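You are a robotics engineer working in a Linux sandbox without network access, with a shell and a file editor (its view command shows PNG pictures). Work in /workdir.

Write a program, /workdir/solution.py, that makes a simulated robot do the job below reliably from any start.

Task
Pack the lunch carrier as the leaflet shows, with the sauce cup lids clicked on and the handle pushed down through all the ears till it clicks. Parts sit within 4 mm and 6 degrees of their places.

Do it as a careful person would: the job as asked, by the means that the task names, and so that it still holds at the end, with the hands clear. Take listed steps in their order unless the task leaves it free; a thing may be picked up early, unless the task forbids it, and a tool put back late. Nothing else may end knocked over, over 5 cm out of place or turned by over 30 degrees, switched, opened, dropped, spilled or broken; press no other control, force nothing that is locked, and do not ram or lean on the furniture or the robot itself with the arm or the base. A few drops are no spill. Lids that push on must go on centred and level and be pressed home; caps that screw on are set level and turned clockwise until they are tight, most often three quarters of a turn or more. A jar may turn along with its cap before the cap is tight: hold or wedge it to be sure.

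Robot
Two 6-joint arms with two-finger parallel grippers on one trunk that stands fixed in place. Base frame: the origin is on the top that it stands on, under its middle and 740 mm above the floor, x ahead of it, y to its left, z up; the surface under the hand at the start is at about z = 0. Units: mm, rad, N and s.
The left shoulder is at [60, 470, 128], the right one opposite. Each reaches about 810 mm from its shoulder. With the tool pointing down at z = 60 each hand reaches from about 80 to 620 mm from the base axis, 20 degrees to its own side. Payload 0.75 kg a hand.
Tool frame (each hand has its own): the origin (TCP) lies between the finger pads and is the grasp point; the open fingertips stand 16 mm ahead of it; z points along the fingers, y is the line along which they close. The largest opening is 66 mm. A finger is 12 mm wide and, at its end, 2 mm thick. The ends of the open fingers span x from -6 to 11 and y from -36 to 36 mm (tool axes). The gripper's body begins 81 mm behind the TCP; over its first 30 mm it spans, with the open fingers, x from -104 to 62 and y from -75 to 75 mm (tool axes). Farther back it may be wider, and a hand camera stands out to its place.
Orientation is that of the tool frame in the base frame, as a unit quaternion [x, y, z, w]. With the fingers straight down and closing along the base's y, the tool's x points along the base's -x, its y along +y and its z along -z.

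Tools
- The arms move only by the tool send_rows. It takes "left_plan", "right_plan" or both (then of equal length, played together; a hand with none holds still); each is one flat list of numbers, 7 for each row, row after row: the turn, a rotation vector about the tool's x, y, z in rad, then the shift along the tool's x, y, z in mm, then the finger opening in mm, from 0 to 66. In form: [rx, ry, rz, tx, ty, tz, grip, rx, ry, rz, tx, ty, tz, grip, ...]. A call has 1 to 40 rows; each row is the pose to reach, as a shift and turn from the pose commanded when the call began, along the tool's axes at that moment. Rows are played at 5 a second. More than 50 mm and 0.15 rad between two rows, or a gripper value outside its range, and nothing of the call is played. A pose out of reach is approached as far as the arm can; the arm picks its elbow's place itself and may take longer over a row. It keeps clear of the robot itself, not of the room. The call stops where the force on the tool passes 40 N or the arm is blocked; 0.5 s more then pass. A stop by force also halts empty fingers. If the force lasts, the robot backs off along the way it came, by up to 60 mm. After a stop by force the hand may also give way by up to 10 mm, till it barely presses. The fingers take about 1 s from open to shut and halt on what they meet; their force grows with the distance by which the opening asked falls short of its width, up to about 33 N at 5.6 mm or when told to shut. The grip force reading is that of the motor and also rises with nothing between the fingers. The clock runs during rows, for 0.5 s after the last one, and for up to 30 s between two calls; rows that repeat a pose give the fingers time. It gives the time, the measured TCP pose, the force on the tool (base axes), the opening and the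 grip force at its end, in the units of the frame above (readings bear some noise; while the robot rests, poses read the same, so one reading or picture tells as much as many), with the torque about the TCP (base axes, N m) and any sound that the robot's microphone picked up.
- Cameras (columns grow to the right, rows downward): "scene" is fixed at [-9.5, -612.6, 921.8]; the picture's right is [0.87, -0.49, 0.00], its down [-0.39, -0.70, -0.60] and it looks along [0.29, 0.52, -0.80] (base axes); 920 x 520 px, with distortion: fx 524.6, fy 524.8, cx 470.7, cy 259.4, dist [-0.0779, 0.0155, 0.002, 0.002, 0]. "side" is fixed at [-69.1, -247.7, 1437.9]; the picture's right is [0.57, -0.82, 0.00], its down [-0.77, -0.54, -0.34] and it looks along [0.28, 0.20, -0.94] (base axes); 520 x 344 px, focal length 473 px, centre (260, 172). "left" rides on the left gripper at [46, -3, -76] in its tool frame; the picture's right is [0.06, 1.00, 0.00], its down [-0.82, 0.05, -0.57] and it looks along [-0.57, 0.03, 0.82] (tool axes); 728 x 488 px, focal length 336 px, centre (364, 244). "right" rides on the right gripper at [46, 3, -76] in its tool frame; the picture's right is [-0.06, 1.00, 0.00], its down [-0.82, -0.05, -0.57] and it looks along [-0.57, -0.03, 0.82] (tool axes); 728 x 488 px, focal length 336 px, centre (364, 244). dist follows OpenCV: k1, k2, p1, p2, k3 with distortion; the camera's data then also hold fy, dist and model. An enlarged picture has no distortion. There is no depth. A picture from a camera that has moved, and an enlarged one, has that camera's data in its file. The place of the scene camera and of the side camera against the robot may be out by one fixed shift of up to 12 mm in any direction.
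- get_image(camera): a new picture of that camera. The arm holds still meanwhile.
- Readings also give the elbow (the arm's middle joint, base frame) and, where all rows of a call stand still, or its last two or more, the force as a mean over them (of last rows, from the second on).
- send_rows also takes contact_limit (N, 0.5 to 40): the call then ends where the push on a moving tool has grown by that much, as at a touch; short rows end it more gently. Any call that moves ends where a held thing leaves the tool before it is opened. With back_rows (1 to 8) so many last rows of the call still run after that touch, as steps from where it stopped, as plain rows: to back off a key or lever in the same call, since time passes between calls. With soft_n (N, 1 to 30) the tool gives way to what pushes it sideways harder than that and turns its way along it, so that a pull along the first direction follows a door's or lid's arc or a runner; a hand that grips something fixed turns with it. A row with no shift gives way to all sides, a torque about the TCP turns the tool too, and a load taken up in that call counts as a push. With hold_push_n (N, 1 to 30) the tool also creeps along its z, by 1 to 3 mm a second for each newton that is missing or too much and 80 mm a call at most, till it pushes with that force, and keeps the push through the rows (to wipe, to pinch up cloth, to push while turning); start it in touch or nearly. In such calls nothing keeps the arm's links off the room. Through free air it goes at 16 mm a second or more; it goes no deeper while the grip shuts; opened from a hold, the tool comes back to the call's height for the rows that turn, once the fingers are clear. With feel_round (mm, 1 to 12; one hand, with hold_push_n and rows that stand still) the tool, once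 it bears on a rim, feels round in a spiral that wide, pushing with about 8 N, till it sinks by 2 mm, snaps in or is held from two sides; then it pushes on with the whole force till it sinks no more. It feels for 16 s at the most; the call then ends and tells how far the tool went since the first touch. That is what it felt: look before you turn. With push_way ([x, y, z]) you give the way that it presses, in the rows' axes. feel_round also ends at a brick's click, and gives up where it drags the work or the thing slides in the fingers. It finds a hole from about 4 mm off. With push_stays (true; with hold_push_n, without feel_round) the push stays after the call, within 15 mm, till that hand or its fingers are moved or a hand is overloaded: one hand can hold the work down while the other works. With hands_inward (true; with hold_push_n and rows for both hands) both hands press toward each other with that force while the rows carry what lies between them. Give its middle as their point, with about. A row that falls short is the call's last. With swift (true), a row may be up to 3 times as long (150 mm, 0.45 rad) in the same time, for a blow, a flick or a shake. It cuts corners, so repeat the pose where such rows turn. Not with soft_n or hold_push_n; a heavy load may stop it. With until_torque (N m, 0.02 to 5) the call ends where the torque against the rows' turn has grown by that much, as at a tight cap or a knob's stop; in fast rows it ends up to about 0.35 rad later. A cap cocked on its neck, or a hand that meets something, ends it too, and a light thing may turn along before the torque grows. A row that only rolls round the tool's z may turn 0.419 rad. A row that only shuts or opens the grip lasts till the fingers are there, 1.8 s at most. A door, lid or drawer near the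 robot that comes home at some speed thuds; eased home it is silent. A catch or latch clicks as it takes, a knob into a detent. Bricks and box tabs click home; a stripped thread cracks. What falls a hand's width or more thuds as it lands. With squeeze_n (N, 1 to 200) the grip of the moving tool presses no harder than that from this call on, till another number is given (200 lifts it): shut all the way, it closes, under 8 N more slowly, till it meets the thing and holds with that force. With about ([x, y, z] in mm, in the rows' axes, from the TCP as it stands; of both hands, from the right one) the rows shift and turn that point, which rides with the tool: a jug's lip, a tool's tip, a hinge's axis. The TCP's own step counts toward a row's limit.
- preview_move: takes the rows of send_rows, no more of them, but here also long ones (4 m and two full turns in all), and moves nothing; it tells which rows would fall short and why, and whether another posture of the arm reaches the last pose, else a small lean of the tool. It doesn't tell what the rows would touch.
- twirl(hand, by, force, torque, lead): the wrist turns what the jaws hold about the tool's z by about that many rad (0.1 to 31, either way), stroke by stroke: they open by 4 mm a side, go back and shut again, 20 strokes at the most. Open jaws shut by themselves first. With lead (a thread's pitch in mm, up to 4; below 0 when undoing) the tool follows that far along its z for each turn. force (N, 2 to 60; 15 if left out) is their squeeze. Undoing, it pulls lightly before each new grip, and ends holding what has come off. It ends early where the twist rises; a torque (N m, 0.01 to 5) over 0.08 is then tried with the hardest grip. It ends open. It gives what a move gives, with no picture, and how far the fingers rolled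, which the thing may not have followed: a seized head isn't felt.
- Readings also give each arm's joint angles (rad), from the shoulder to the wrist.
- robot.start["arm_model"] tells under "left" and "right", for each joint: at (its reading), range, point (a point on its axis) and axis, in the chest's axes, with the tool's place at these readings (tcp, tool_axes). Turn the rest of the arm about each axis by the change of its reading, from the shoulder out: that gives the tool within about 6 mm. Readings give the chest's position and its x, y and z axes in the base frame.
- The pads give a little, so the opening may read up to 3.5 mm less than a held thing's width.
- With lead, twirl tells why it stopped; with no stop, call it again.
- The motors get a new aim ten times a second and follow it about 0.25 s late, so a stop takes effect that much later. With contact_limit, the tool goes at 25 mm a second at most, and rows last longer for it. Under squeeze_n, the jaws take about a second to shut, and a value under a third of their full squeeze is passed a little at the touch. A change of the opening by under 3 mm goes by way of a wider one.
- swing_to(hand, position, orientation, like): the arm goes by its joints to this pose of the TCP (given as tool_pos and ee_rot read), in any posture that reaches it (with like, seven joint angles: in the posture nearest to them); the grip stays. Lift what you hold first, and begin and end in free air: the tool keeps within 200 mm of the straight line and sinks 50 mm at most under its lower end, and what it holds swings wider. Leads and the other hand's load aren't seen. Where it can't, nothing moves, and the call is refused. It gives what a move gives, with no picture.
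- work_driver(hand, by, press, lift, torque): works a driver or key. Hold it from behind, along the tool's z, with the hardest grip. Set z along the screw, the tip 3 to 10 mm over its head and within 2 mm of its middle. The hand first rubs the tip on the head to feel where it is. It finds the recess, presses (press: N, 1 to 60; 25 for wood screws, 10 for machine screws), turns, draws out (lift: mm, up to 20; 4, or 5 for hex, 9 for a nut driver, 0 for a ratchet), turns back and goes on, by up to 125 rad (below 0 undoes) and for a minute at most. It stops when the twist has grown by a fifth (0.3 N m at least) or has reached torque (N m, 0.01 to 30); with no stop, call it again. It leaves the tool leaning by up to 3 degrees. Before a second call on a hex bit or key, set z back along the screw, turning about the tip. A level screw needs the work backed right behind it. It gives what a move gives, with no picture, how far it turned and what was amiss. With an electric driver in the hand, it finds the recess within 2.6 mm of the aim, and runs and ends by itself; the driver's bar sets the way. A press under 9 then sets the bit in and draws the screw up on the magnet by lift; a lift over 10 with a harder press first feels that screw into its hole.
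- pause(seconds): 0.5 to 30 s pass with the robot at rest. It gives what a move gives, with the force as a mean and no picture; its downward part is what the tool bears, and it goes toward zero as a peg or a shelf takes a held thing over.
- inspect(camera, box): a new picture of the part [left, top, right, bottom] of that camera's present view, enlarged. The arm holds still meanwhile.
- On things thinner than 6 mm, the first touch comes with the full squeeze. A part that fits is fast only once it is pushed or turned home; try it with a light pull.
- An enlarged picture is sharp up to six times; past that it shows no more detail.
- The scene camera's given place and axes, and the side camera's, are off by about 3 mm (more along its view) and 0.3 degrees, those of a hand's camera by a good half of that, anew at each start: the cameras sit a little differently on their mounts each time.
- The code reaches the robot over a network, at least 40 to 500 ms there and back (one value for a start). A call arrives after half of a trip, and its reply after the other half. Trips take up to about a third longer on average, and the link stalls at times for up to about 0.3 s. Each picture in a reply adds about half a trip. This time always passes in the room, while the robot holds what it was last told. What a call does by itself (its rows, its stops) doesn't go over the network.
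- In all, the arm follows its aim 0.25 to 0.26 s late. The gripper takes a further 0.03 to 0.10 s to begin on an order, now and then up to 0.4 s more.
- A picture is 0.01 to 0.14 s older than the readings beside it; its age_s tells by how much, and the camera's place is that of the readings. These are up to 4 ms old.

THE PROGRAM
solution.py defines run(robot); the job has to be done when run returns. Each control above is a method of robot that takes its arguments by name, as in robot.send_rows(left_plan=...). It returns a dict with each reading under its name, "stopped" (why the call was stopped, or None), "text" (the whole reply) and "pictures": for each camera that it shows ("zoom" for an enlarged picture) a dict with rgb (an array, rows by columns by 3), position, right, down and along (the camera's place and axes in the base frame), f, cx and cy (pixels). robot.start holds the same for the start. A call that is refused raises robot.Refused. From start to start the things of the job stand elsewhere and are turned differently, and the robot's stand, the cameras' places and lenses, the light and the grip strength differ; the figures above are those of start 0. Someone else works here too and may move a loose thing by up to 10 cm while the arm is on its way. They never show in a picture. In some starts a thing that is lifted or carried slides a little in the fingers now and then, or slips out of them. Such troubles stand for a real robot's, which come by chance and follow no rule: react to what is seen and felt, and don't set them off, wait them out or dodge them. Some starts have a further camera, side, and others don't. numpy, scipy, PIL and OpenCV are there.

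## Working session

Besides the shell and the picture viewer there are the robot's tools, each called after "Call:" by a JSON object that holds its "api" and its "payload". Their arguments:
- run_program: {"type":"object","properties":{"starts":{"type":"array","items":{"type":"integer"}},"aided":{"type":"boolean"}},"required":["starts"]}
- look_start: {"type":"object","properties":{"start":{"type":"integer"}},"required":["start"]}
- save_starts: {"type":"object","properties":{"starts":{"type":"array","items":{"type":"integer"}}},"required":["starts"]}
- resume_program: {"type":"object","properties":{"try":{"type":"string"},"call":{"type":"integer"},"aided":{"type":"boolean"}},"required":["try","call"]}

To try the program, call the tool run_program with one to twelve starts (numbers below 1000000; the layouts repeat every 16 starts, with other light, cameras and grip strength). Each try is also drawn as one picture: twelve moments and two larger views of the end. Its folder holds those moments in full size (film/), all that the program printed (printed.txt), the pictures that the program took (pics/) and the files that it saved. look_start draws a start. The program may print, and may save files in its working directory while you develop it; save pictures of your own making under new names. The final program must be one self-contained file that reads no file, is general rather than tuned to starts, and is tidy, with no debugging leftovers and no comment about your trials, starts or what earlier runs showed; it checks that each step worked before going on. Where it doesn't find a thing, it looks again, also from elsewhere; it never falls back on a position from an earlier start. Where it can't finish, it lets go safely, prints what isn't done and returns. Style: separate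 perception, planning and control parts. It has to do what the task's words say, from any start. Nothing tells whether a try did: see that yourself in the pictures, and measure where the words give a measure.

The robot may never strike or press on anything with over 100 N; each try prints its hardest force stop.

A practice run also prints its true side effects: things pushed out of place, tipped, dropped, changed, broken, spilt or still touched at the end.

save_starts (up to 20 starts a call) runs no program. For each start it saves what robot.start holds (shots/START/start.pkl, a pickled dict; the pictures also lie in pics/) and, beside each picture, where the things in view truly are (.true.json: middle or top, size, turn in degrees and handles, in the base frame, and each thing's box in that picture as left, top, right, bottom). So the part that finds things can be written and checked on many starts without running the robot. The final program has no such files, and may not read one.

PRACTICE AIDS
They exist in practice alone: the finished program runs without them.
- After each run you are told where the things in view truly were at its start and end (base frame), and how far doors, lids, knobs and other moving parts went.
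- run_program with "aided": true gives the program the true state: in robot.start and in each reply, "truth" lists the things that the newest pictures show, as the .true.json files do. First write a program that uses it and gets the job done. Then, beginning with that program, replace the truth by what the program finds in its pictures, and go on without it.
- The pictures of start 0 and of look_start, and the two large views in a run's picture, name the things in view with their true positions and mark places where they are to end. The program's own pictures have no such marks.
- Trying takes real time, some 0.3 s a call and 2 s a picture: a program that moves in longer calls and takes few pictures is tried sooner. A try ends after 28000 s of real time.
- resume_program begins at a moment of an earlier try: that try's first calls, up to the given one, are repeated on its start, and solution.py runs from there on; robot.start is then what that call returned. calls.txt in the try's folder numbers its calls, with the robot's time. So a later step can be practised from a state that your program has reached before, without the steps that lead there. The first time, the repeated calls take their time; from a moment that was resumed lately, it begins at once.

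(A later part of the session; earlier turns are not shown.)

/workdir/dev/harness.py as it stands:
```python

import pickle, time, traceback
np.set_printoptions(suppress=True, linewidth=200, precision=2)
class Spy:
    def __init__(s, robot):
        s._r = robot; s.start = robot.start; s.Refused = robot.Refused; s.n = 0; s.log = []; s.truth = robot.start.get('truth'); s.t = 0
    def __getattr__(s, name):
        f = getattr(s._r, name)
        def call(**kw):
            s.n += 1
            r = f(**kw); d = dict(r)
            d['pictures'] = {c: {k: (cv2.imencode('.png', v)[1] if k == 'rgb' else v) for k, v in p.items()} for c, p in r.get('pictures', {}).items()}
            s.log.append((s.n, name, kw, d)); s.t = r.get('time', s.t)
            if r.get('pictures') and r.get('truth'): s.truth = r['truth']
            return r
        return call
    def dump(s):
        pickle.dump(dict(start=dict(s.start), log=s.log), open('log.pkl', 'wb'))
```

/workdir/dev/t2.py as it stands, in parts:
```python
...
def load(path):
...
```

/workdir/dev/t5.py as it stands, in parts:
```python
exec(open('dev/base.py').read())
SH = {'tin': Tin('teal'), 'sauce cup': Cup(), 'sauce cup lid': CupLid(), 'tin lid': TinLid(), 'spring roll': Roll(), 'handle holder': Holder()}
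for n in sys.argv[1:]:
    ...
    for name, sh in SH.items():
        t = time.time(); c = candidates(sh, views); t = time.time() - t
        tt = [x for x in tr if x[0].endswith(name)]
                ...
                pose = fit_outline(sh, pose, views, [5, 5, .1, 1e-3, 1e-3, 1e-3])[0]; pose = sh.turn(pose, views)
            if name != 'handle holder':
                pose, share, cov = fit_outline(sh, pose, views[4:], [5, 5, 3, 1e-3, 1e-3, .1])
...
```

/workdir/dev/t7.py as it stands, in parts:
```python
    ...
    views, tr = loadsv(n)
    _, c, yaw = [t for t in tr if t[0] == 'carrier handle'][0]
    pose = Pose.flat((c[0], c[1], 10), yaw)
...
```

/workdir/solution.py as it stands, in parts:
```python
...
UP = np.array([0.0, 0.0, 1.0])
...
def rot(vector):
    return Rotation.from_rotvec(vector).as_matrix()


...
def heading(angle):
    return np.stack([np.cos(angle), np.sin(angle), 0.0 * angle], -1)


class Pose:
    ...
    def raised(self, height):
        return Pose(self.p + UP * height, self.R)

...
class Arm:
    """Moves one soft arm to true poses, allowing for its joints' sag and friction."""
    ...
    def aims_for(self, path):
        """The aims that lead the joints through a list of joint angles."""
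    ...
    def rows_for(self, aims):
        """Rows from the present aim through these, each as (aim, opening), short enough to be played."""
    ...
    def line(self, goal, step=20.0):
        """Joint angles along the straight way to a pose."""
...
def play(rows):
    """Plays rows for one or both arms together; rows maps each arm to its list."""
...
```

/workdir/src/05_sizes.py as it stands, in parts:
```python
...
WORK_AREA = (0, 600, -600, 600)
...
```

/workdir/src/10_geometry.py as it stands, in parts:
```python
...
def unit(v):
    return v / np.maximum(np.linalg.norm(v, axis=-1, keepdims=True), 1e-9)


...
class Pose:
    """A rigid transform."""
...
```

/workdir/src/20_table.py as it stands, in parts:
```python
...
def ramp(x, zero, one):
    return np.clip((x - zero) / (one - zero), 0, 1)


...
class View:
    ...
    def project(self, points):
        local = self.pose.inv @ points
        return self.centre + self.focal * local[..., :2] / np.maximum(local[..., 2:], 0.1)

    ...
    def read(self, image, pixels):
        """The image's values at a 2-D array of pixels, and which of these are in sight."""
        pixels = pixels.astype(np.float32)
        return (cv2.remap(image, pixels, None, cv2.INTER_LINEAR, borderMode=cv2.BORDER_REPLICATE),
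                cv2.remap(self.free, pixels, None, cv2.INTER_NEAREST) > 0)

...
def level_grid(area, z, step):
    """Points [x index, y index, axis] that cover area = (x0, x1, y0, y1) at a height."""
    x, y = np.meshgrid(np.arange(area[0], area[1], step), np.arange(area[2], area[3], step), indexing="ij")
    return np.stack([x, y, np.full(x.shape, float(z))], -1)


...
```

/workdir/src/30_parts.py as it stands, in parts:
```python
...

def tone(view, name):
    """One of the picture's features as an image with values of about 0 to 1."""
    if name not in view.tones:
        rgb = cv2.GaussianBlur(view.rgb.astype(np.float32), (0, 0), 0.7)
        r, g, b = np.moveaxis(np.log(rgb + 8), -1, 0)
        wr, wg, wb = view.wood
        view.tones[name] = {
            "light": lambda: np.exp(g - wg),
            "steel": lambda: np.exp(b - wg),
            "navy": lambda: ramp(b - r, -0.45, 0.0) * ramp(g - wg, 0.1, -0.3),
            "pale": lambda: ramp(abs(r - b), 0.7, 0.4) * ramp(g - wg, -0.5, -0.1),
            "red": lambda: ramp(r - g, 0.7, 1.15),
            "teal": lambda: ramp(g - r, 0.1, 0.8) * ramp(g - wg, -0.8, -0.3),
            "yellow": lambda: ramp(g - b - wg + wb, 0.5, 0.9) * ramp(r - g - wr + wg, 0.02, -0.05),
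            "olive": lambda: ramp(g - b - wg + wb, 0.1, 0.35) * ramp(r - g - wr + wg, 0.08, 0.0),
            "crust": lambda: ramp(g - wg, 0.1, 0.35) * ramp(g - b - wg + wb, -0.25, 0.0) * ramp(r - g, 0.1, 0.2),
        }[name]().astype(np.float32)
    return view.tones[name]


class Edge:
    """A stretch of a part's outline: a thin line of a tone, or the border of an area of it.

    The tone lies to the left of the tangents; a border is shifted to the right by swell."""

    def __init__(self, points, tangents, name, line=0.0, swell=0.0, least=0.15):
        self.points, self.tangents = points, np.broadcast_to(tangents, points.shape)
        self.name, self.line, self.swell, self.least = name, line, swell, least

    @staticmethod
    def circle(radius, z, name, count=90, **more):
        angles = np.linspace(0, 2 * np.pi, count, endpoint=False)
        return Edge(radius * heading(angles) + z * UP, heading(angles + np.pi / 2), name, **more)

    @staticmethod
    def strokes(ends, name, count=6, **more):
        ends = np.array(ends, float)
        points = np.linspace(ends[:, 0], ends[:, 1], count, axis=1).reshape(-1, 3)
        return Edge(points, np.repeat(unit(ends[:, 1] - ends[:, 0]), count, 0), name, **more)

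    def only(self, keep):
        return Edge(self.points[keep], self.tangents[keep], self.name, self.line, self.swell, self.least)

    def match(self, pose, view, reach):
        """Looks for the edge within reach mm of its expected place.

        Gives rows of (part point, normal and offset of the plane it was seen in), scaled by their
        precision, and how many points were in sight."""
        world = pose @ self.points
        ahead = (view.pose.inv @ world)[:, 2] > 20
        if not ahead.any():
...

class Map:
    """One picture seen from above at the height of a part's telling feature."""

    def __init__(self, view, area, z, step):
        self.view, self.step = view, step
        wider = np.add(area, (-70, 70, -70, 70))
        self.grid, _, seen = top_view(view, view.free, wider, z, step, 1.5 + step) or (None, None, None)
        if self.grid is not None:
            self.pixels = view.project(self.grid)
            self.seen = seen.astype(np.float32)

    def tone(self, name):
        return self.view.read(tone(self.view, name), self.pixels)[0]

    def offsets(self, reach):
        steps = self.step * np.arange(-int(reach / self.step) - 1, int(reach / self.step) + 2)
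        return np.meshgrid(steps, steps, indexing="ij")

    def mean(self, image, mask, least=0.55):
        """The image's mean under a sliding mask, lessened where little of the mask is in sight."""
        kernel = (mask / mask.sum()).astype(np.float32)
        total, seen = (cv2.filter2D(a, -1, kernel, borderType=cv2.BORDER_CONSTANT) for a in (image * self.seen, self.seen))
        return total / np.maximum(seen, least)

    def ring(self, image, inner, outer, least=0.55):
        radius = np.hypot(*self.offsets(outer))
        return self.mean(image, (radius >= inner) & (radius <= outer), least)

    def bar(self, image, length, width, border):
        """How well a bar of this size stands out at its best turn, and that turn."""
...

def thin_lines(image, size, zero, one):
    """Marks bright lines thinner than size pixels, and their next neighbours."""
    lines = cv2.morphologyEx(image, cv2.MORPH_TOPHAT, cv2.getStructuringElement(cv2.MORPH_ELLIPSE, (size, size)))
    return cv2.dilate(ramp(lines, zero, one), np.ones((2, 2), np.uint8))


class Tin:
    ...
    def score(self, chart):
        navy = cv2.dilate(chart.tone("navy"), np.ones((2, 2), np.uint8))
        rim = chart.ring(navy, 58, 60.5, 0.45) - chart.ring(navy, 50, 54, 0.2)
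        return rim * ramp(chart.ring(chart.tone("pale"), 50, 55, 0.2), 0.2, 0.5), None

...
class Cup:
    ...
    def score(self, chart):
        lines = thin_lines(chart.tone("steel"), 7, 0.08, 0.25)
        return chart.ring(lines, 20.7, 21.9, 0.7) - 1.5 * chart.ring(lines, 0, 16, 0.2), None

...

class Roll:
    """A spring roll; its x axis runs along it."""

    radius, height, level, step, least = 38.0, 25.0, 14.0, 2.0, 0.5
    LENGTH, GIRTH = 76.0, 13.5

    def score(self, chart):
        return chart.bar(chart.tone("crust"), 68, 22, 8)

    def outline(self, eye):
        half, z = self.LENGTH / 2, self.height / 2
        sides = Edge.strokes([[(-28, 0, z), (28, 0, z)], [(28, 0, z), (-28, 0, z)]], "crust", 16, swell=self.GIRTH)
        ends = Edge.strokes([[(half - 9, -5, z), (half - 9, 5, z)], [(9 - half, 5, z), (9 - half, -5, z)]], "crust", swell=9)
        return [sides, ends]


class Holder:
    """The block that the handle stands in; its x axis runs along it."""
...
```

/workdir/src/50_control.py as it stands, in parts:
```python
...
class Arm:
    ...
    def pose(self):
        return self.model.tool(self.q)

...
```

View /workdir/view/a.png

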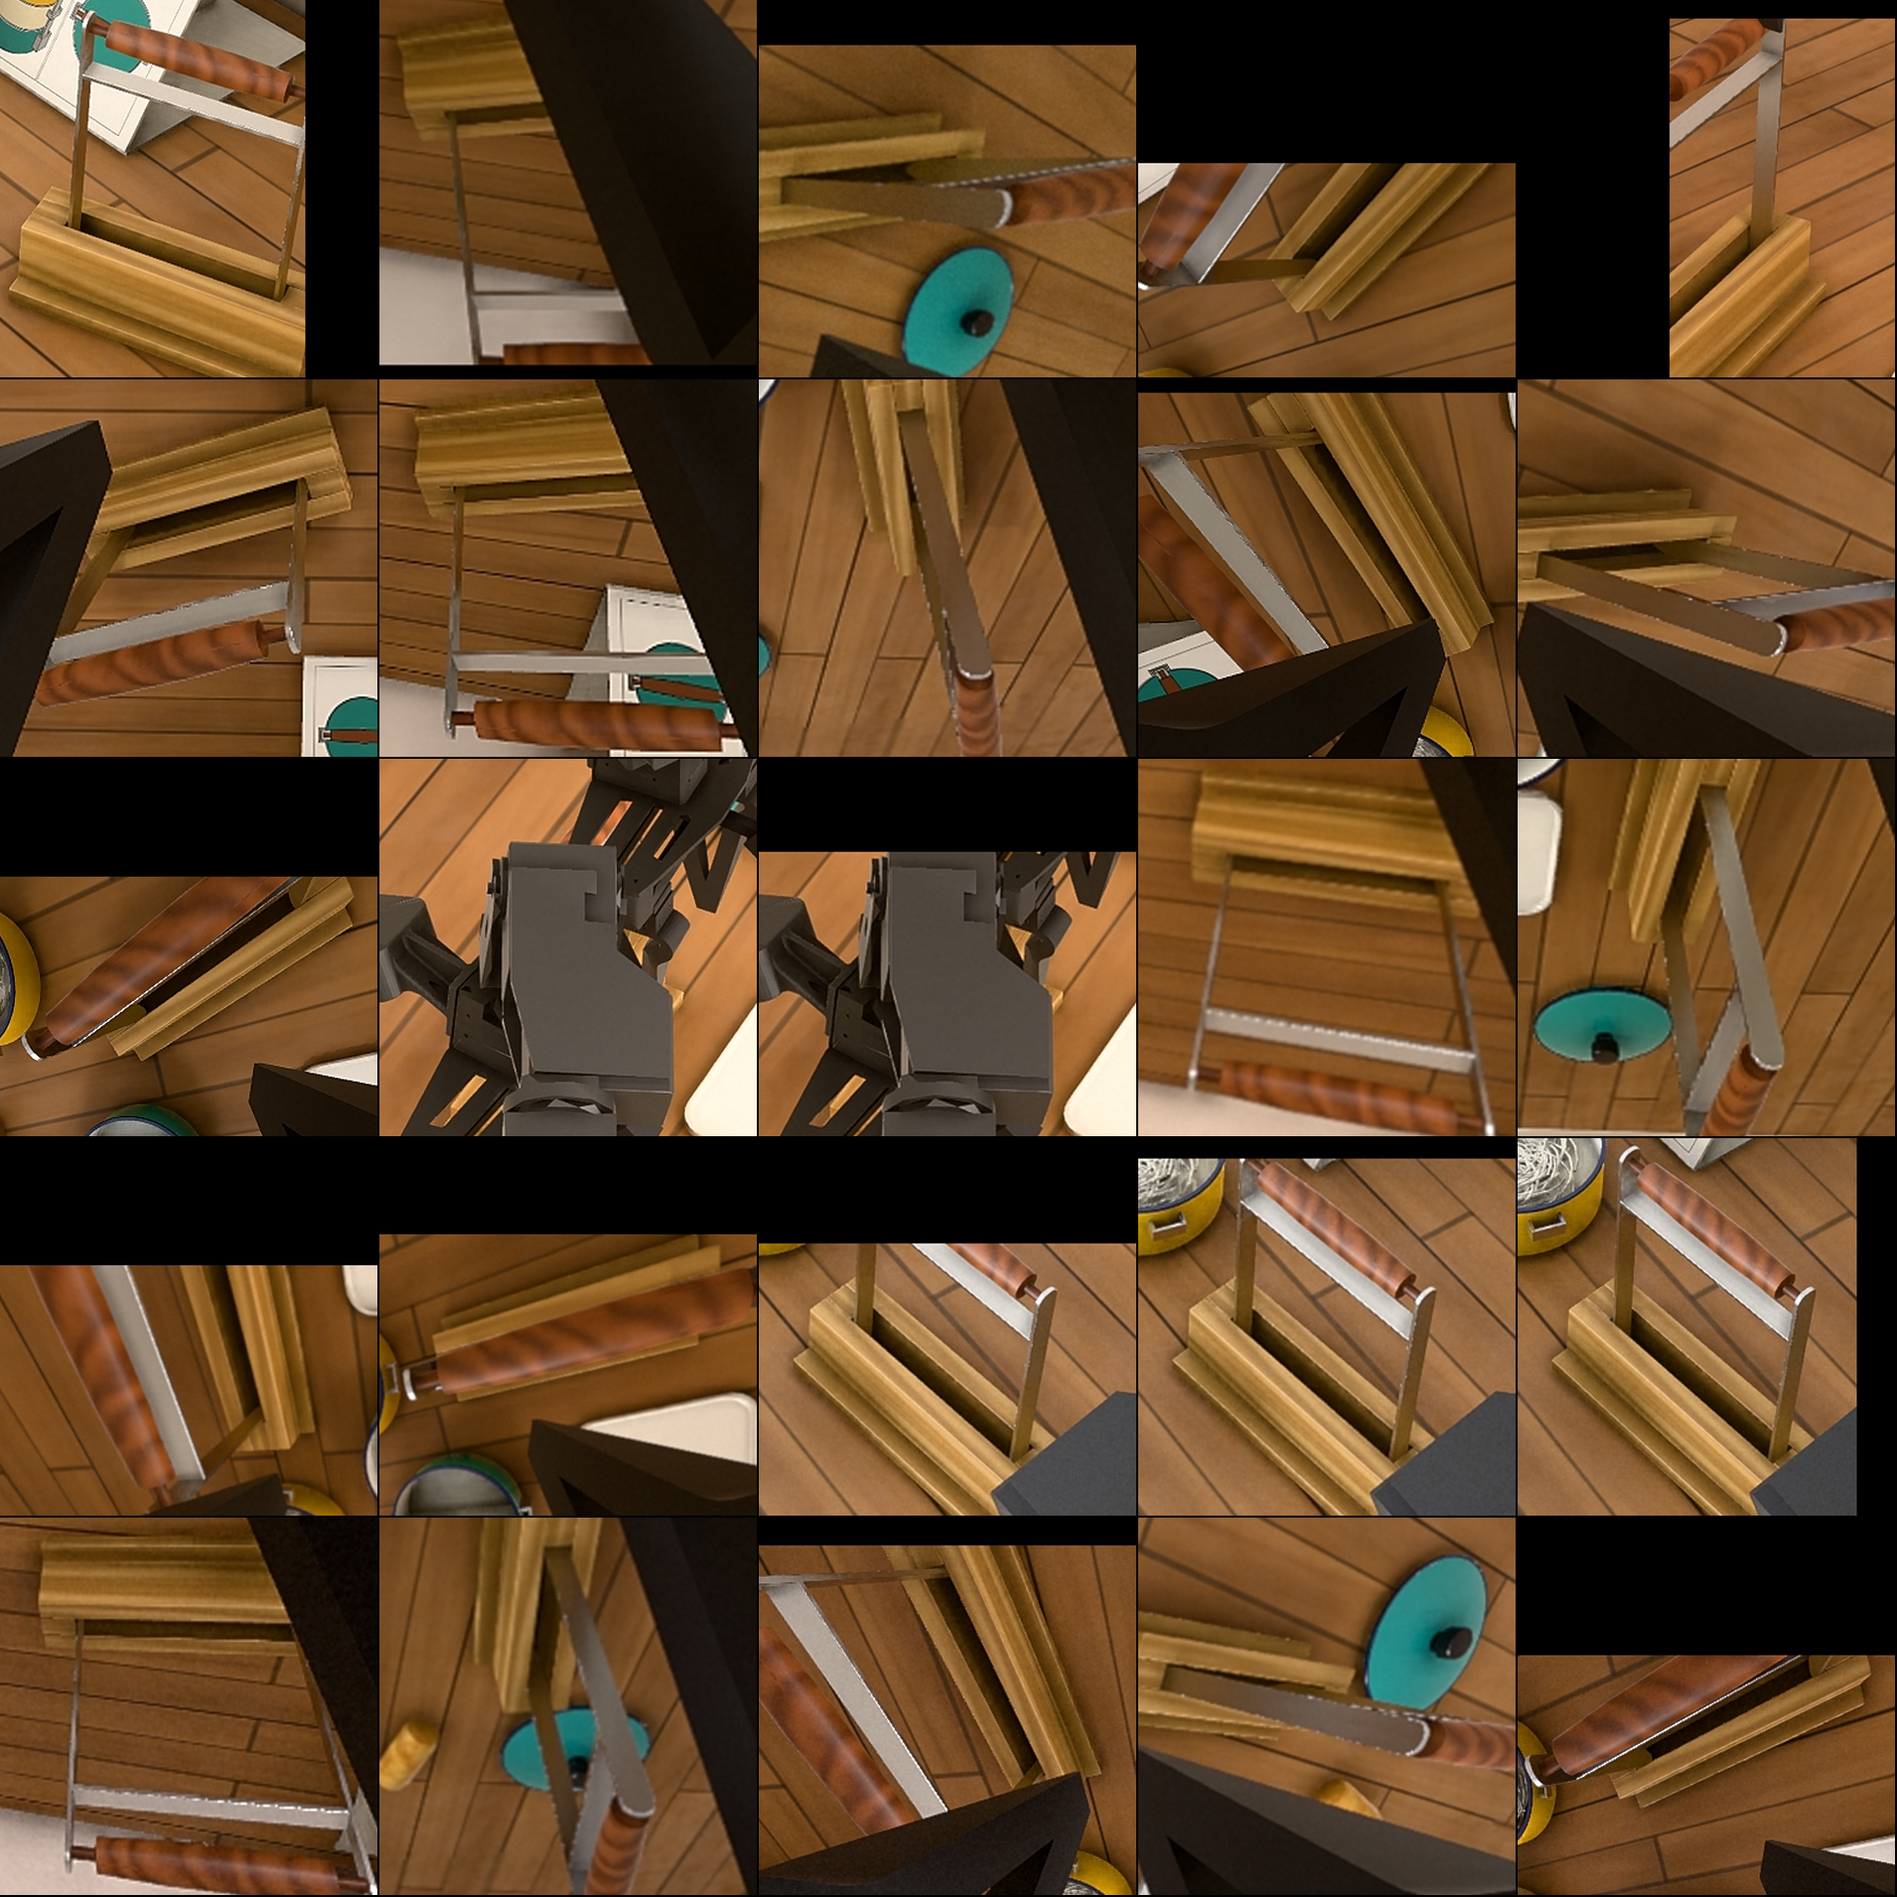

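```bash
cd /workdir && python3 - <<'EOF'
s = open('src/30_parts.py').read()
a = s.index('def tone('); b = s.index('class Edge')
s = s[:a] + '''def tone(view, name):
    """One of the picture's features as an image with values of about 0 to 1."""
    if name not in view.tones:
        r, g, b = cv2.split(cv2.GaussianBlur(view.rgb.astype(np.float32), (0, 0), 0.7) + 8)
        wr, wg, wb = np.exp(view.wood)

        def redder():
            return (r - g) / np.maximum(r - b, 0.3 * (wr - wb)) - (wr - wg) / (wr - wb)

        view.tones[name] = {
            "light": lambda: g / wg,
            "steel": lambda: b / wg,
            "navy": lambda: ramp(b / r, 0.65, 1.0) * ramp(g / wg, 1.1, 0.75),
            "pale": lambda: ramp(abs(np.log(r / b)), 0.7, 0.4) * ramp(g / wg, 0.6, 0.9),
            "red": lambda: ramp((r - 1.7 * g + 0.7 * b) / r, 0.3, 0.7),
            "teal": lambda: ramp((g - r) / wg, 0.1, 0.6),
            "yellow": lambda: ramp(redder(), -0.12, -0.2) * ramp(b / g, 0.6, 0.4),
            "rosewood": lambda: ramp(redder(), 0.03, 0.11) * ramp(redder(), 0.38, 0.3) * ramp(b / r, 0.75, 0.6),
            "crust": lambda: ramp((r + 2 * g - 3 * b) / (wr + 2 * wg - 3 * wb), 0.95, 1.6),
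        }[name]().astype(np.float32)
    return view.tones[name]


''' + s[b:]
s = s.replace('''    def only(self, keep):''', '''    @staticmethod
    def silhouette(body, eye, name, count=70, **more):
        """The outline of a convex cloud of points as seen from the eye."""
        along = unit(body.mean(0) - eye)
        right = unit(np.cross(along, (0.6, 0.8, 0.01)))
        flat = (body - eye) @ np.c_[right, np.cross(right, along)] / ((body - eye) @ along)[:, None]
        corners = cv2.convexHull((1000 * flat).astype(np.float32), returnPoints=False)[:, 0]
        corners = np.r_[corners, corners[0]]
        run = np.r_[0, np.cumsum(np.linalg.norm(np.diff(flat[corners], axis=0), axis=1))]
        at = np.interp(np.linspace(0, run[-1], count, endpoint=False), run, np.arange(len(run)))
        sides = np.diff(body[corners], axis=0)[at.astype(int)]
        return Edge(body[corners[at.astype(int)]] + sides * (at % 1)[:, None], unit(sides), name, **more)

    def only(self, keep):''')
a = s.index('class Map'); b = s.index('    def offsets')
s = s[:a] + '''class Map:
    """Pictures laid over each other as seen from above, at the height of a part's telling feature."""

    def __init__(self, views, area, z, step):
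        self.step = step
        self.grid = level_grid(np.add(area, (-70, 70, -70, 70)), z, step).astype(np.float32)
        self.layers = []
        for view in views:
            pixels = view.project(self.grid).astype(np.float32)
            span = ((self.grid - view.pose.p) ** 2).sum(-1) / max(view.pose.p[2] - z, 1.0) / view.focal[0]
            weight = view.read(view.free, pixels)[1] * ramp(span, 1.8 + step, 1.2).astype(np.float32)
            self.layers.append((view, pixels, weight))
        self.weight = sum(weight for _, _, weight in self.layers)
        self.seen = (self.weight > 0.1).astype(np.float32)

    def tone(self, name, prepare=lambda image: image):
        total = sum(weight * prepare(view.read(tone(view, name), pixels)[0]) for view, pixels, weight in self.layers)
        return total / (self.weight + 0.03 * min(len(self.layers), 12))

''' + s[b:]
s = s.replace('''def thin_lines(image, size, zero, one):
    """Marks bright lines thinner than size pixels, and their next neighbours."""
    lines = cv2.morphologyEx(image, cv2.MORPH_TOPHAT, cv2.getStructuringElement(cv2.MORPH_ELLIPSE, (size, size)))
    return cv2.dilate(ramp(lines, zero, one), np.ones((2, 2), np.uint8))
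''', '''def widened(image):
    return cv2.dilate(image, cv2.getStructuringElement(cv2.MORPH_CROSS, (3, 3)))


def thin_lines(image):
    lines = cv2.morphologyEx(image, cv2.MORPH_TOPHAT, cv2.getStructuringElement(cv2.MORPH_ELLIPSE, (7, 7)))
    return widened(ramp(lines, 0.08, 0.25))
''')
s = s.replace('navy = cv2.dilate(chart.tone("navy"), np.ones((2, 2), np.uint8))', 'navy = chart.tone("navy", widened)').replace('chart.ring(navy, 50, 54, 0.2)', 'chart.ring(navy, 49, 53, 0.2)')
s = s.replace('thin_lines(chart.tone("steel"), 7, 0.08, 0.25)', 'chart.tone("steel", thin_lines)')
a = s.index('class Roll')
s = s[:a] + '''def spindle(stations, z, flatness=1.0):
    """Points on a round body along the x axis; stations are (x, radius) for one half of it."""
    angles = np.linspace(0, 2 * np.pi, 32, endpoint=False)
    return np.array([(sign * x, radius * np.cos(a), z + flatness * radius * np.sin(a))
                     for x, radius in stations for sign in (-1, 1) for a in angles])


class Roll:
    """A spring roll; its x axis runs along it."""

    radius, height, level, step, least = 38.0, 25.0, 14.0, 2.0, 0.45
    BODY = spindle([(10, 15), (31, 14.8), (35.5, 13), (38, 6)], 12.5, 25 / 30)

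    def score(self, chart):
        return chart.bar(chart.tone("crust"), 68, 22, 8)

    def outline(self, eye):
        return [Edge.silhouette(self.BODY, eye, "crust")]


class Handle:
    """The carrier's handle; its origin lies between the tips of its legs and its x axis runs through them."""

    radius, height, level, step, least = 66.0, 194.0, 184.5, 2.0, 0.35
    GRIP = spindle([(0, 9.5), (25, 9.2), (52, 7.5)], level)

    def score(self, chart):
        return chart.bar(chart.tone("rosewood"), 104, 15, 8)

    def outline(self, eye):
        return [Edge.silhouette(self.GRIP, eye, "rosewood")]


def candidates(shape, views, area=WORK_AREA, foot=0.0):
    """Poses at which the pictures show the shape, each with its score, the likeliest first."""
    chart = Map(views, area, foot + shape.level, shape.step)
    score, turns = shape.score(chart)
    x, y = chart.grid[..., 0], chart.grid[..., 1]
    score = score * ((x > area[0]) & (x < area[1]) & (y > area[2]) & (y < area[3]))
    found = []
    while score.max() > shape.least:
        at = np.unravel_index(score.argmax(), score.shape)
        found.append((score[at], Pose.flat((x[at], y[at], foot), 0.0 if turns is None else turns[at])))
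        score = score * (np.hypot(x - x[at], y - y[at]) > shape.radius)
    return found


'''
open('src/30_parts.py', 'w').write(s)
t = open('dev/t5.py').read()
t = t.replace("'handle holder': Holder()", "'carrier handle': Handle()").replace("c = candidates(sh, views)", "sh.least = 0.15; c = candidates(sh, views, foot=10 * ('handle' in name))").replace("if name != 'handle holder'", "if 1").replace('handle holder', 'carrier handle')
open('dev/t5.py', 'w').write(t)
EOF
python3 dev/t5.py 1 2 6 13 | cut -c1-120 | grep -v "tin  .*like"
```

```text
start 1
  sauce cup      1.9s w 0.91 d [-4.  5.] fit [-4.42  5.05] z 0.4 share 0.94
  sauce cup      1.9s w 0.90 d [-6.  5.] fit [-6.01  4.49] z 0.6 share 0.99
  sauce cup      1.9s w 0.30 d [-280. -126.] FALSE [163. 267.   0.]
  sauce cup      1.9s w 0.23 d [-255. -237.] FALSE [258.  75.   0.]
  sauce cup lid  0.4s w 0.70 d [-7.  1.] fit [-5.47  2.16] z -0.9 share 0.88
  sauce cup lid  0.4s w 0.68 d [-7.  3.] fit [-6.35  4.51] z -1.3 share 0.79
  sauce cup lid  0.4s w 0.16 d [-19. -19.] FALSE [388. 498.   0.]
  sauce cup lid  0.4s w 0.15 d [ 5. 23.] fit [ 5.15 17.99] z 0.2 share 0.06
  tin lid        0.4s w 0.73 d [2. 6.] fit [4.18 4.18] z -0.6 share 1.00
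  tin lid        0.4s w 0.22 d [-150.  292.] FALSE [268.  40.   0.]
  tin lid        0.4s w 0.16 d [-30.  58.] FALSE [ 388. -194.    0.]
  spring roll    1.2s w 0.86 d [ 3. -0.] fit [1.34 0.55] z 0.4 share 0.82 dyaw 0.5
  spring roll    1.2s w 0.72 d [ 4. -4.] fit [4.19 0.34] z 0.3 share 0.94 dyaw 1.3
  spring roll    1.2s w 0.45 d [207. 310.] FALSE [316. 228.   0.]
  spring roll    1.2s w 0.37 d [221. 274.] FALSE [330. 192.   0.]
  carrier handle 0.9s w 0.77 d [-1.  6.] fit [-0.99  4.48] z 9.4 share 0.72 dyaw 0.3
  carrier handle 0.9s w 0.30 d [ 23. -56.] FALSE [ 504. -130.   10.]
  carrier handle 0.9s w 0.29 d [-25.  68.] FALSE [456.  -6.  10.]
start 2
  sauce cup      1.9s w 0.95 d [-7. -0.] fit [-6.95  0.69] z 0.4 share 1.00
  sauce cup      1.9s w 0.94 d [-7.  1.] fit [-6.91  0.34] z 0.5 share 0.99
  sauce cup      1.9s w 0.31 d [-210.   44.] FALSE [127. 179.   0.]
  sauce cup      1.9s w 0.25 d [ -87. -212.] FALSE [250. -77.   0.]
  sauce cup lid  0.5s w 0.79 d [-8.  2.] fit [-6.94  0.86] z -0.4 share 0.93
  sauce cup lid  0.5s w 0.78 d [-8.  1.] fit [-7.04  1.64] z -0.4 share 0.99
  sauce cup lid  0.5s w 0.17 d [ 14. -10.] fit [ 11.32 -10.11] z 0.4 share 0.06
  sauce cup lid  0.5s w 0.15 d [-32.   9.] FALSE [424. 296.   0.]
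  tin lid        0.4s w 0.86 d [-6.  4.] fit [-5.25  0.31] z -0.6 share 0.50
  tin lid        0.4s w 0.23 d [-44. 380.] FALSE [268. -42.   0.]
  spring roll    1.1s w 0.83 d [-5.  1.] fit [-6.31  0.27] z 0.4 share 0.93 dyaw 0.3
  spring roll    1.1s w 0.76 d [-5.  1.] fit [-5.68 -0.31] z -0.3 share 0.95 dyaw 0.2
  spring roll    1.1s w 0.43 d [299. 261.] FALSE [442. 104.   0.]
  spring roll    1.1s w 0.38 d [293. 203.] FALSE [436.  46.   0.]
  carrier handle 0.9s w 0.65 d [-6. -2.] fit [-7.78 -1.12] z 10.0 share 0.82 dyaw 0.6
  carrier handle 0.9s w 0.24 d [-26.  62.] FALSE [406. -80.  10.]
  carrier handle 0.9s w 0.23 d [ 14. -66.] FALSE [ 446. -208.   10.]
start 6
  sauce cup      2.0s w 0.93 d [-2.  1.] fit [-2.97  2.62] z 0.3 share 0.99
  sauce cup      2.0s w 0.93 d [-4.  3.] fit [-2.73  3.23] z 0.3 share 1.00
  sauce cup      2.0s w 0.30 d [148. 161.] FALSE [578. 443.   0.]
  sauce cup      2.0s w 0.27 d [ -82. -336.] FALSE [ 242. -114.    0.]
  sauce cup lid  0.4s w 0.76 d [-3.  3.] fit [-2.28  3.37] z -0.2 share 1.00
  sauce cup lid  0.4s w 0.75 d [-2.  2.] fit [-2.4   3.19] z -0.7 share 0.87
  tin lid        0.4s w 0.78 d [-4.  4.] fit [-2.64  2.73] z -0.6 share 0.94
  tin lid        0.4s w 0.20 d [210. 592.] FALSE [598. 110.   0.]
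  tin lid        0.4s w 0.16 d [-126.  406.] FALSE [262. -76.   0.]
  spring roll    1.2s w 0.87 d [-2.  4.] fit [-3.42  2.94] z 0.6 share 0.82 dyaw -0.4
  spring roll    1.2s w 0.76 d [-0.  3.] fit [-2.84  2.9 ] z 0.5 share 0.96 dyaw 0.2
  spring roll    1.2s w 0.45 d [238. 110.] FALSE [384.  44.   0.]
  spring roll    1.2s w 0.37 d [  6. -35.] FALSE [ 156. -368.    0.]
  carrier handle 0.9s w 0.48 d [-8.  6.] fit [-5.21  2.49] z 10.3 share 0.81 dyaw 0.0
  carrier handle 0.9s w 0.17 d [ -4. -60.] FALSE [ 400. -256.   10.]
  carrier handle 0.9s w 0.17 d [-2. 72.] FALSE [ 402. -124.   10.]
start 13
  sauce cup      2.0s w 0.93 d [-3.  2.] fit [-3.11  1.32] z 0.2 share 1.00
  sauce cup      2.0s w 0.92 d [-4.  1.] fit [-4.29  1.57] z 0.3 share 0.99
  sauce cup      2.0s w 0.30 d [-58. -79.] FALSE [271. 159.   0.]
  sauce cup      2.0s w 0.30 d [-137. -292.] FALSE [192. -54.   0.]
  sauce cup lid  0.4s w 0.76 d [-4.  0.] fit [-3.52  1.94] z -0.4 share 0.95
  sauce cup lid  0.4s w 0.66 d [-3. -2.] fit [-3.43 -0.18] z -0.1 share 0.99
  sauce cup lid  0.4s w 0.15 d [ 8. 22.] fit [ 8.06 24.46] z 0.0 share 0.03
  tin lid        0.4s w 0.54 d [-2.  2.] fit [0.68 1.88] z -0.6 share 0.88
  tin lid        0.4s w 0.19 d [-294.  292.] FALSE [228. -60.   0.]
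  spring roll    1.2s w 0.85 d [ 1. -3.] fit [-2.08 -0.42] z -0.2 share 0.71 dyaw 0.1
  spring roll    1.2s w 0.62 d [-0. -0.] fit [-0.53  1.59] z 0.4 share 0.97 dyaw 0.9
  spring roll    1.2s w 0.50 d [353. 151.] FALSE [412.  50.   0.]
  spring roll    1.2s w 0.35 d [349. 189.] FALSE [408.  88.   0.]
  carrier handle 0.9s w 0.79 d [-4.  2.] fit [-3.77  1.52] z 10.3 share 0.71 dyaw -0.3
  carrier handle 0.9s w 0.30 d [-12.  68.] FALSE [428. -82.  10.]
  carrier handle 0.9s w 0.27 d [  4. -64.] FALSE [ 444. -214.   10.]
```

```bash
cd /workdir && cat dev/e2.py dev/e3.py dev/a12.py; head -c 5000 runs/004_start0/printed.txt
```

```text
def frame(z,x):
    z=np.array(z,float); z/=np.linalg.norm(z); x=np.array(x,float); x-=z*(x@z); x/=np.linalg.norm(x); return np.stack([x,np.cross(z,x),z],1)
def hzoom(robot,A,Ps,k,tag):
    r=snap(robot,A.side,tag+'_full',A); pic=r['pictures'][A.side]
    for P in Ps:
        u,v=proj(pic,P); a=364/k; b=244/k; u=np.clip(u,a,728-a); v=np.clip(v,b,488-b)
        snap(robot,A.side,tag,A,[u-a,v-b,u+a,v+b])
def run(robot):
    L=Arm(robot,'left'); R=Arm(robot,'right')
    C=Chain(robot.start['arm_model']['left'])
    p=np.array([240,30.,110]); R0=down(azim('left',p))
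    L.swing(p+[0,0,60],R0); L.go(p)
    q0=C.ik(p,R0,L.q[IDX]); rec=[]
    def jgo(q,tag,hold=1):
        a,b=C.fk(q)[:2]; L.go(a,b,hold=hold); rec.append((tag,q.copy(),L.p,L.R,L.q[IDX],L.F,L.r['left_ft_torque'],L.r['time']))
    t=time.time()
    for j in range(6):
        for d in list(range(0,33,4))+list(range(28,-33,-4))+list(range(-28,1,4)):
            jgo(q0+np.eye(6)[j]*d/1000,j)
    print('real',time.time()-t,len(rec))
    for j in (1,2):
        for d in (-60,0):
            for i in range(5): jgo(q0+np.eye(6)[j]*d/1000,10+j,hold=1+3*i)
    pickle.dump((q0,rec),open('fric.pkl','wb'))
    L.go([330,200,280],down(0,0.35))
    hzoom(robot,L,[[665,300,180],[665,200,180],[670,110,180]],3.2,'leaf')
    L.go([330,60,280],down(0,0.35))
    hzoom(robot,L,[[670,20,180],[610,100,70],[610,20,60]],3.2,'leaf')
    L.go([250,215,60],down(0,0.2)); hzoom(robot,L,[[366,218,16],[497,193,6]],4,'cup')
    L.go([250,215,200]); L.go([270,70,60],down(-1.6,0.3)); hzoom(robot,L,[[260,-10,35]],3,'ear')
    L.go([270,70,200]);L.go([260,-35,130],down(-1.6,0.)); hzoom(robot,L,[[258,-8,45]],4,'eartop')
    L.go([250,95,140],down(-0.1,0.)); hzoom(robot,L,[[230,88,45]],4,'eartop')
    L.go([300,400,250],down(0))
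    P=np.array([450,-480,350.]); d=P-robot.start['pictures']['scene']['position']; z=[-d[2],0,d[0]]
    for F in (frame(z,d),frame(z,np.cross(z,d))):
        R.swing(P,F); R.show()
        for g in (66,30):
            R.go(g=g,hold=4); zoomat(robot,'scene',P-F[:,2]*35,'finger',3.6,R)
    dump(robot)
def run(robot):
    L=Arm(robot,'left'); R=Arm(robot,'right'); AA=(L,R)
    T=[np.array([260,25.,100]),np.array([540,-480.,50])]
    for A,p in zip(AA,T): A.swing(p+[0,0,90],down(azim(A.side,p)))
    print(robot.preview_move(left_plan=[0,0,0,0,0,10,66, 0,0,0,-200,0,0,66])['text'])
    print({k:v for k,v in robot.preview_move(left_plan=[0,0,0,0,-220,0,66]).items() if k!='truth'})
    def both(paths):
        kw={A.side+'_plan':[float(x) for p in P for x in [0,0,0,*(A.cR.T@(p-A.cp)),A.g]] for A,P in zip(AA,paths)}
        r=robot.send_rows(**kw)
        for A,P in zip(AA,paths): A.take(r); A.cp=P[-1]
    def line(a,b,n,h): return [a+(b-a)*i/n for i in range(1,n+1)]+[b]*h
    rng=np.random.default_rng(1); rec=[]
    for trial in range(4):
        for S in range(4):
            both([line(A.cp,t+[*rng.normal(0,8,2),45],2,0) for A,t in zip(AA,T)])
            both([line(A.cp,t+[0,0,8+(24 if S==3 else 0)],3,0) for A,t in zip(AA,T)])
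            for i in range(6):
                P=[]
                for A,t in zip(AA,T):
                    e=t-A.p
                    if S==0: P.append(line(A.cp,A.cp+e*.8,1,0))
                    if S==1: P.append(line(A.cp,A.cp+e*.8,5,1))
                    if S==2:
                        c=A.cp+e*.8; P.append([c+A.cR@np.array([a,a,0]) for a in (5,5,-4,-4,3,3,-2,-2,0,0)])
                    if S==3: e[2]=-5; P.append(line(A.cp,A.cp+e*.8,3,0))
                both(P); rec.append((S,trial,i,[A.cR.T@(A.p-t) for A,t in zip(AA,T)],[A.cR.T@(A.cp-t) for A,t in zip(AA,T)],[np.degrees(Rot.from_matrix(A.cR.T@A.R).as_rotvec()) for A in AA]))
    pickle.dump(rec,open('conv.pkl','wb'))
    for i in range(2): L.take(robot.pause(seconds=1)); L.show('pause')
    for g in (50,55,50,55): L.go(g=g); L.show('grip')
    L.go([280,150,260],down(-np.pi/2),g=66); R.go([280,-140,200],down(np.pi/2,0.8)); snap(robot,'right','f',R); snap(robot,'left','f',L); snap(robot,'right','fz',R,[243,260,485,422])
    L.go([280,150,260],down(0)); snap(robot,'left','f',L); snap(robot,'right','fz',R,[243,260,485,422])
    for g in (30,0): L.go(g=g,hold=4); snap(robot,'left','f',L)
    L.go([330,210,60],down(-1.9,0.3),g=66)
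    R.go([258,-64,110],down(np.radians(90.5)),g=30); snap(robot,'right','tin',R)
    R.go([258,-64,42],step=10); R.show(); snap(robot,'right','tin',R)
    r=R.go(g=0,hold=3); R.show(); snap(robot,'right','tin',R)
    R.go([258,-64,200],step=15); R.show(); print(snap(robot,'right','tin',R)['truth'][0])
    snap(robot,'left','tin',L); snap(robot,'left','tinz',L,[243,300,485,462])
    R.go([265,0,100],down(0.7),step=15); R.show()
    r=R.go([265,0,30],step=4,contact_limit=6); R.show(); print(r['text'][:300])
    print(robot.preview_move(right_plan=[0,0,0,0,0,0,0])['text'])
    R.go(g=0); R.show('zero')
    R.go(g=30,hold=3); R.show('open'); R.go([265,0,150]); R.show()
    dump(robot)
import sys; sys.path.insert(0,'dev')
from reg import *
from kin import *
np.set_printoptions(suppress=True,linewidth=250,precision=2)
D=pickle.load(open('runs/005_start0/log.pkl','rb')); log=D['log']
print([(i,e['tag'],e['cam']) for i,e in enumerate(log)])
V=[View(e['pic']) for e in log]
for i in (0,1,3): print(register(V[i],XS,YS)[1:])
def tool(i):
    v=V[i]; e=log[i]; dR=v.R@v.R0.T; R=dR@e['R']; return v.t+dR@(e['p']-v.t0)-R@[-.4,-1.5,.2],R
for i in (2,4): V[i].R,V[i].t=V[0].R,V[0].t
p,R=tool(1); a=ortho(V[2],p,R[:,1],-R[:,2],(-75,75),(-25,70),6,10)
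p,R=tool(3); b=ortho(V[4],p-R[:,1]*34,R[:,0],-R[:,2],(-75,75),(-25,70),6,10)
ims=[cv2.resize(V[i].rgb[:,:,::-1],(600,402),interpolation=cv2.INTER_AREA) for i in (5,6,9,10,11,12)]
cv2.imwrite('view/a.png',np.vstack([np.hstack([a,b]),np.hstack(ims[:3]),np.hstack(ims[3:])]))
real 253.83283066749573 198
Traceback (most recent call last):
  File "solution.py", line 111, in run
    R.swing(P,F); R.show()
    ~~~~~~~^^^^^
  File "solution.py", line 19, in swing
    r=s.robot.swing_to(hand=s.side,position=[float(x) for x in p],orientation=[float(x) for x in Rot.from_matrix(R).as_quat()])
Refused: it found no way there; nothing moved
```

```bash
cd /workdir && python3 - <<'EOF'
import pickle, numpy as np
np.set_printoptions(suppress=True, linewidth=220, precision=0)
q0, rec = pickle.load(open('runs/004_start0/fric.pkl','rb'))
print('cmd ', ' '.join('%3d' % round(1000*(r[1]-q0)[0]) for r in rec if r[0]==0))
for j in range(6):
    print('j%d  '%j, ' '.join('%3d' % round(1000*(r[4]-q0)[j]) for r in rec if r[0]==j))
for j in (1,2): print([int(round(1000*(r[4]-r[1])[j])) for r in rec if r[0]==10+j])
EOF
```

```text
cmd    0   4   8  12  16  20  24  28  32  28  24  20  16  12   8   4   0  -4  -8 -12 -16 -20 -24 -28 -32 -28 -24 -20 -16 -12  -8  -4   0
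j0     0   0   0   6  11  16  18  21  27  27  27  25  23  18  14   9   4  -1  -3 -10 -10 -14 -22 -22 -28 -28 -28 -26 -22 -17 -15 -10  -8
j1    14  18  18  20  20  28  32  33  33  33  35  35  35  35  33  33  33  32  25  23  20  14  14   4   2   2   2   0   0   0   0   2   9
j2    14  12  14  16  23  25  35  37  40  40  39  35  23  23  18  16  11   7   0  -2  -5  -7  -7 -12 -24 -24 -21 -17 -16  -7   0   7   9
j3     0   0   5   7  12  17  17  17  31  31  23  23  16  16   7   7  -2  -2  -2  -9 -16 -17 -24 -24 -26 -26 -26 -26 -14 -14  -5  -5  -5
j4    -3   4   4  10  10  24  24  24  38  31  31  22  22  13  13   8   8   1   1  -8 -15 -15 -24 -22 -25 -25 -25 -22 -20  -8  -8  -8   4
j5     1   1   3   8   8  10  15  15  29  29  29  24  22  15  13  13   1  -1  -1  -6  -8 -16 -16 -16 -29 -29 -29 -22 -22 -15 -13 -13 -11
[29, 29, 27, 25, 25, 11, 13, 13, 13, 14]
[11, 11, 10, 8, 8, -16, -16, -16, -14, -14]
```

```bash
cd /workdir && cat > dev/e5.py <<'EOF'
def pointing(p, yaw, lean=0.0, toward=None):
    toward = yaw if toward is None else toward
    return Pose(p, rot(heading(toward - np.pi / 2) * lean) @ rot(UP * yaw) @ np.diag([-1.0, 1.0, -1.0]))
def run(robot):
    arms = [Arm(robot, s) for s in ('left', 'right')]
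    P = [pointing((230, 20, 130), -1.2), pointing((520, -560, 120), 0.3)]
    play({a: a.rows_for(a.aims_for(a.line(p.raised(60), 35))) for a, p in zip(arms, P)})
    play({a: a.rows_for(a.aims_for(a.line(p, 20))) for a, p in zip(arms, P)})
    base = [a.aim.copy() for a in arms]; rng = np.random.default_rng(0); rec = []
    for name, mask in (('j0+j4', [1, 0, 0, 0, 1, 0]), ('j2+j3', [0, 0, 1, 1, 0, 0]), ('all', [1, 1, 1, 1, 1, 1])):
        mask = np.array(mask)
        for prof in ([-20, -20, 0], [-30, -30, -15, 0], [-30, -30, -22, -15, -10, -5, 0]):
            lags = []
            for i in range(9):
                d = rng.uniform(-4, 4, 6) * mask / 1000
                play({a: [(b + d + mask * p / 1000, 66) for p in prof] for a, b in zip(arms, base)})
                lags.append([1000 * (a.q - a.aim) for a in arms])
            lags = np.array(lags)[1:]
            print(name, prof); print('  mean', lags.mean(0)[0].round(1), lags.mean(0)[1].round(1)); print('  std ', lags.std(0)[0].round(1), lags.std(0)[1].round(1))
EOF
cat src/*.py dev/harness.py dev/e5.py > solution.py
```

```text
(no output)
```

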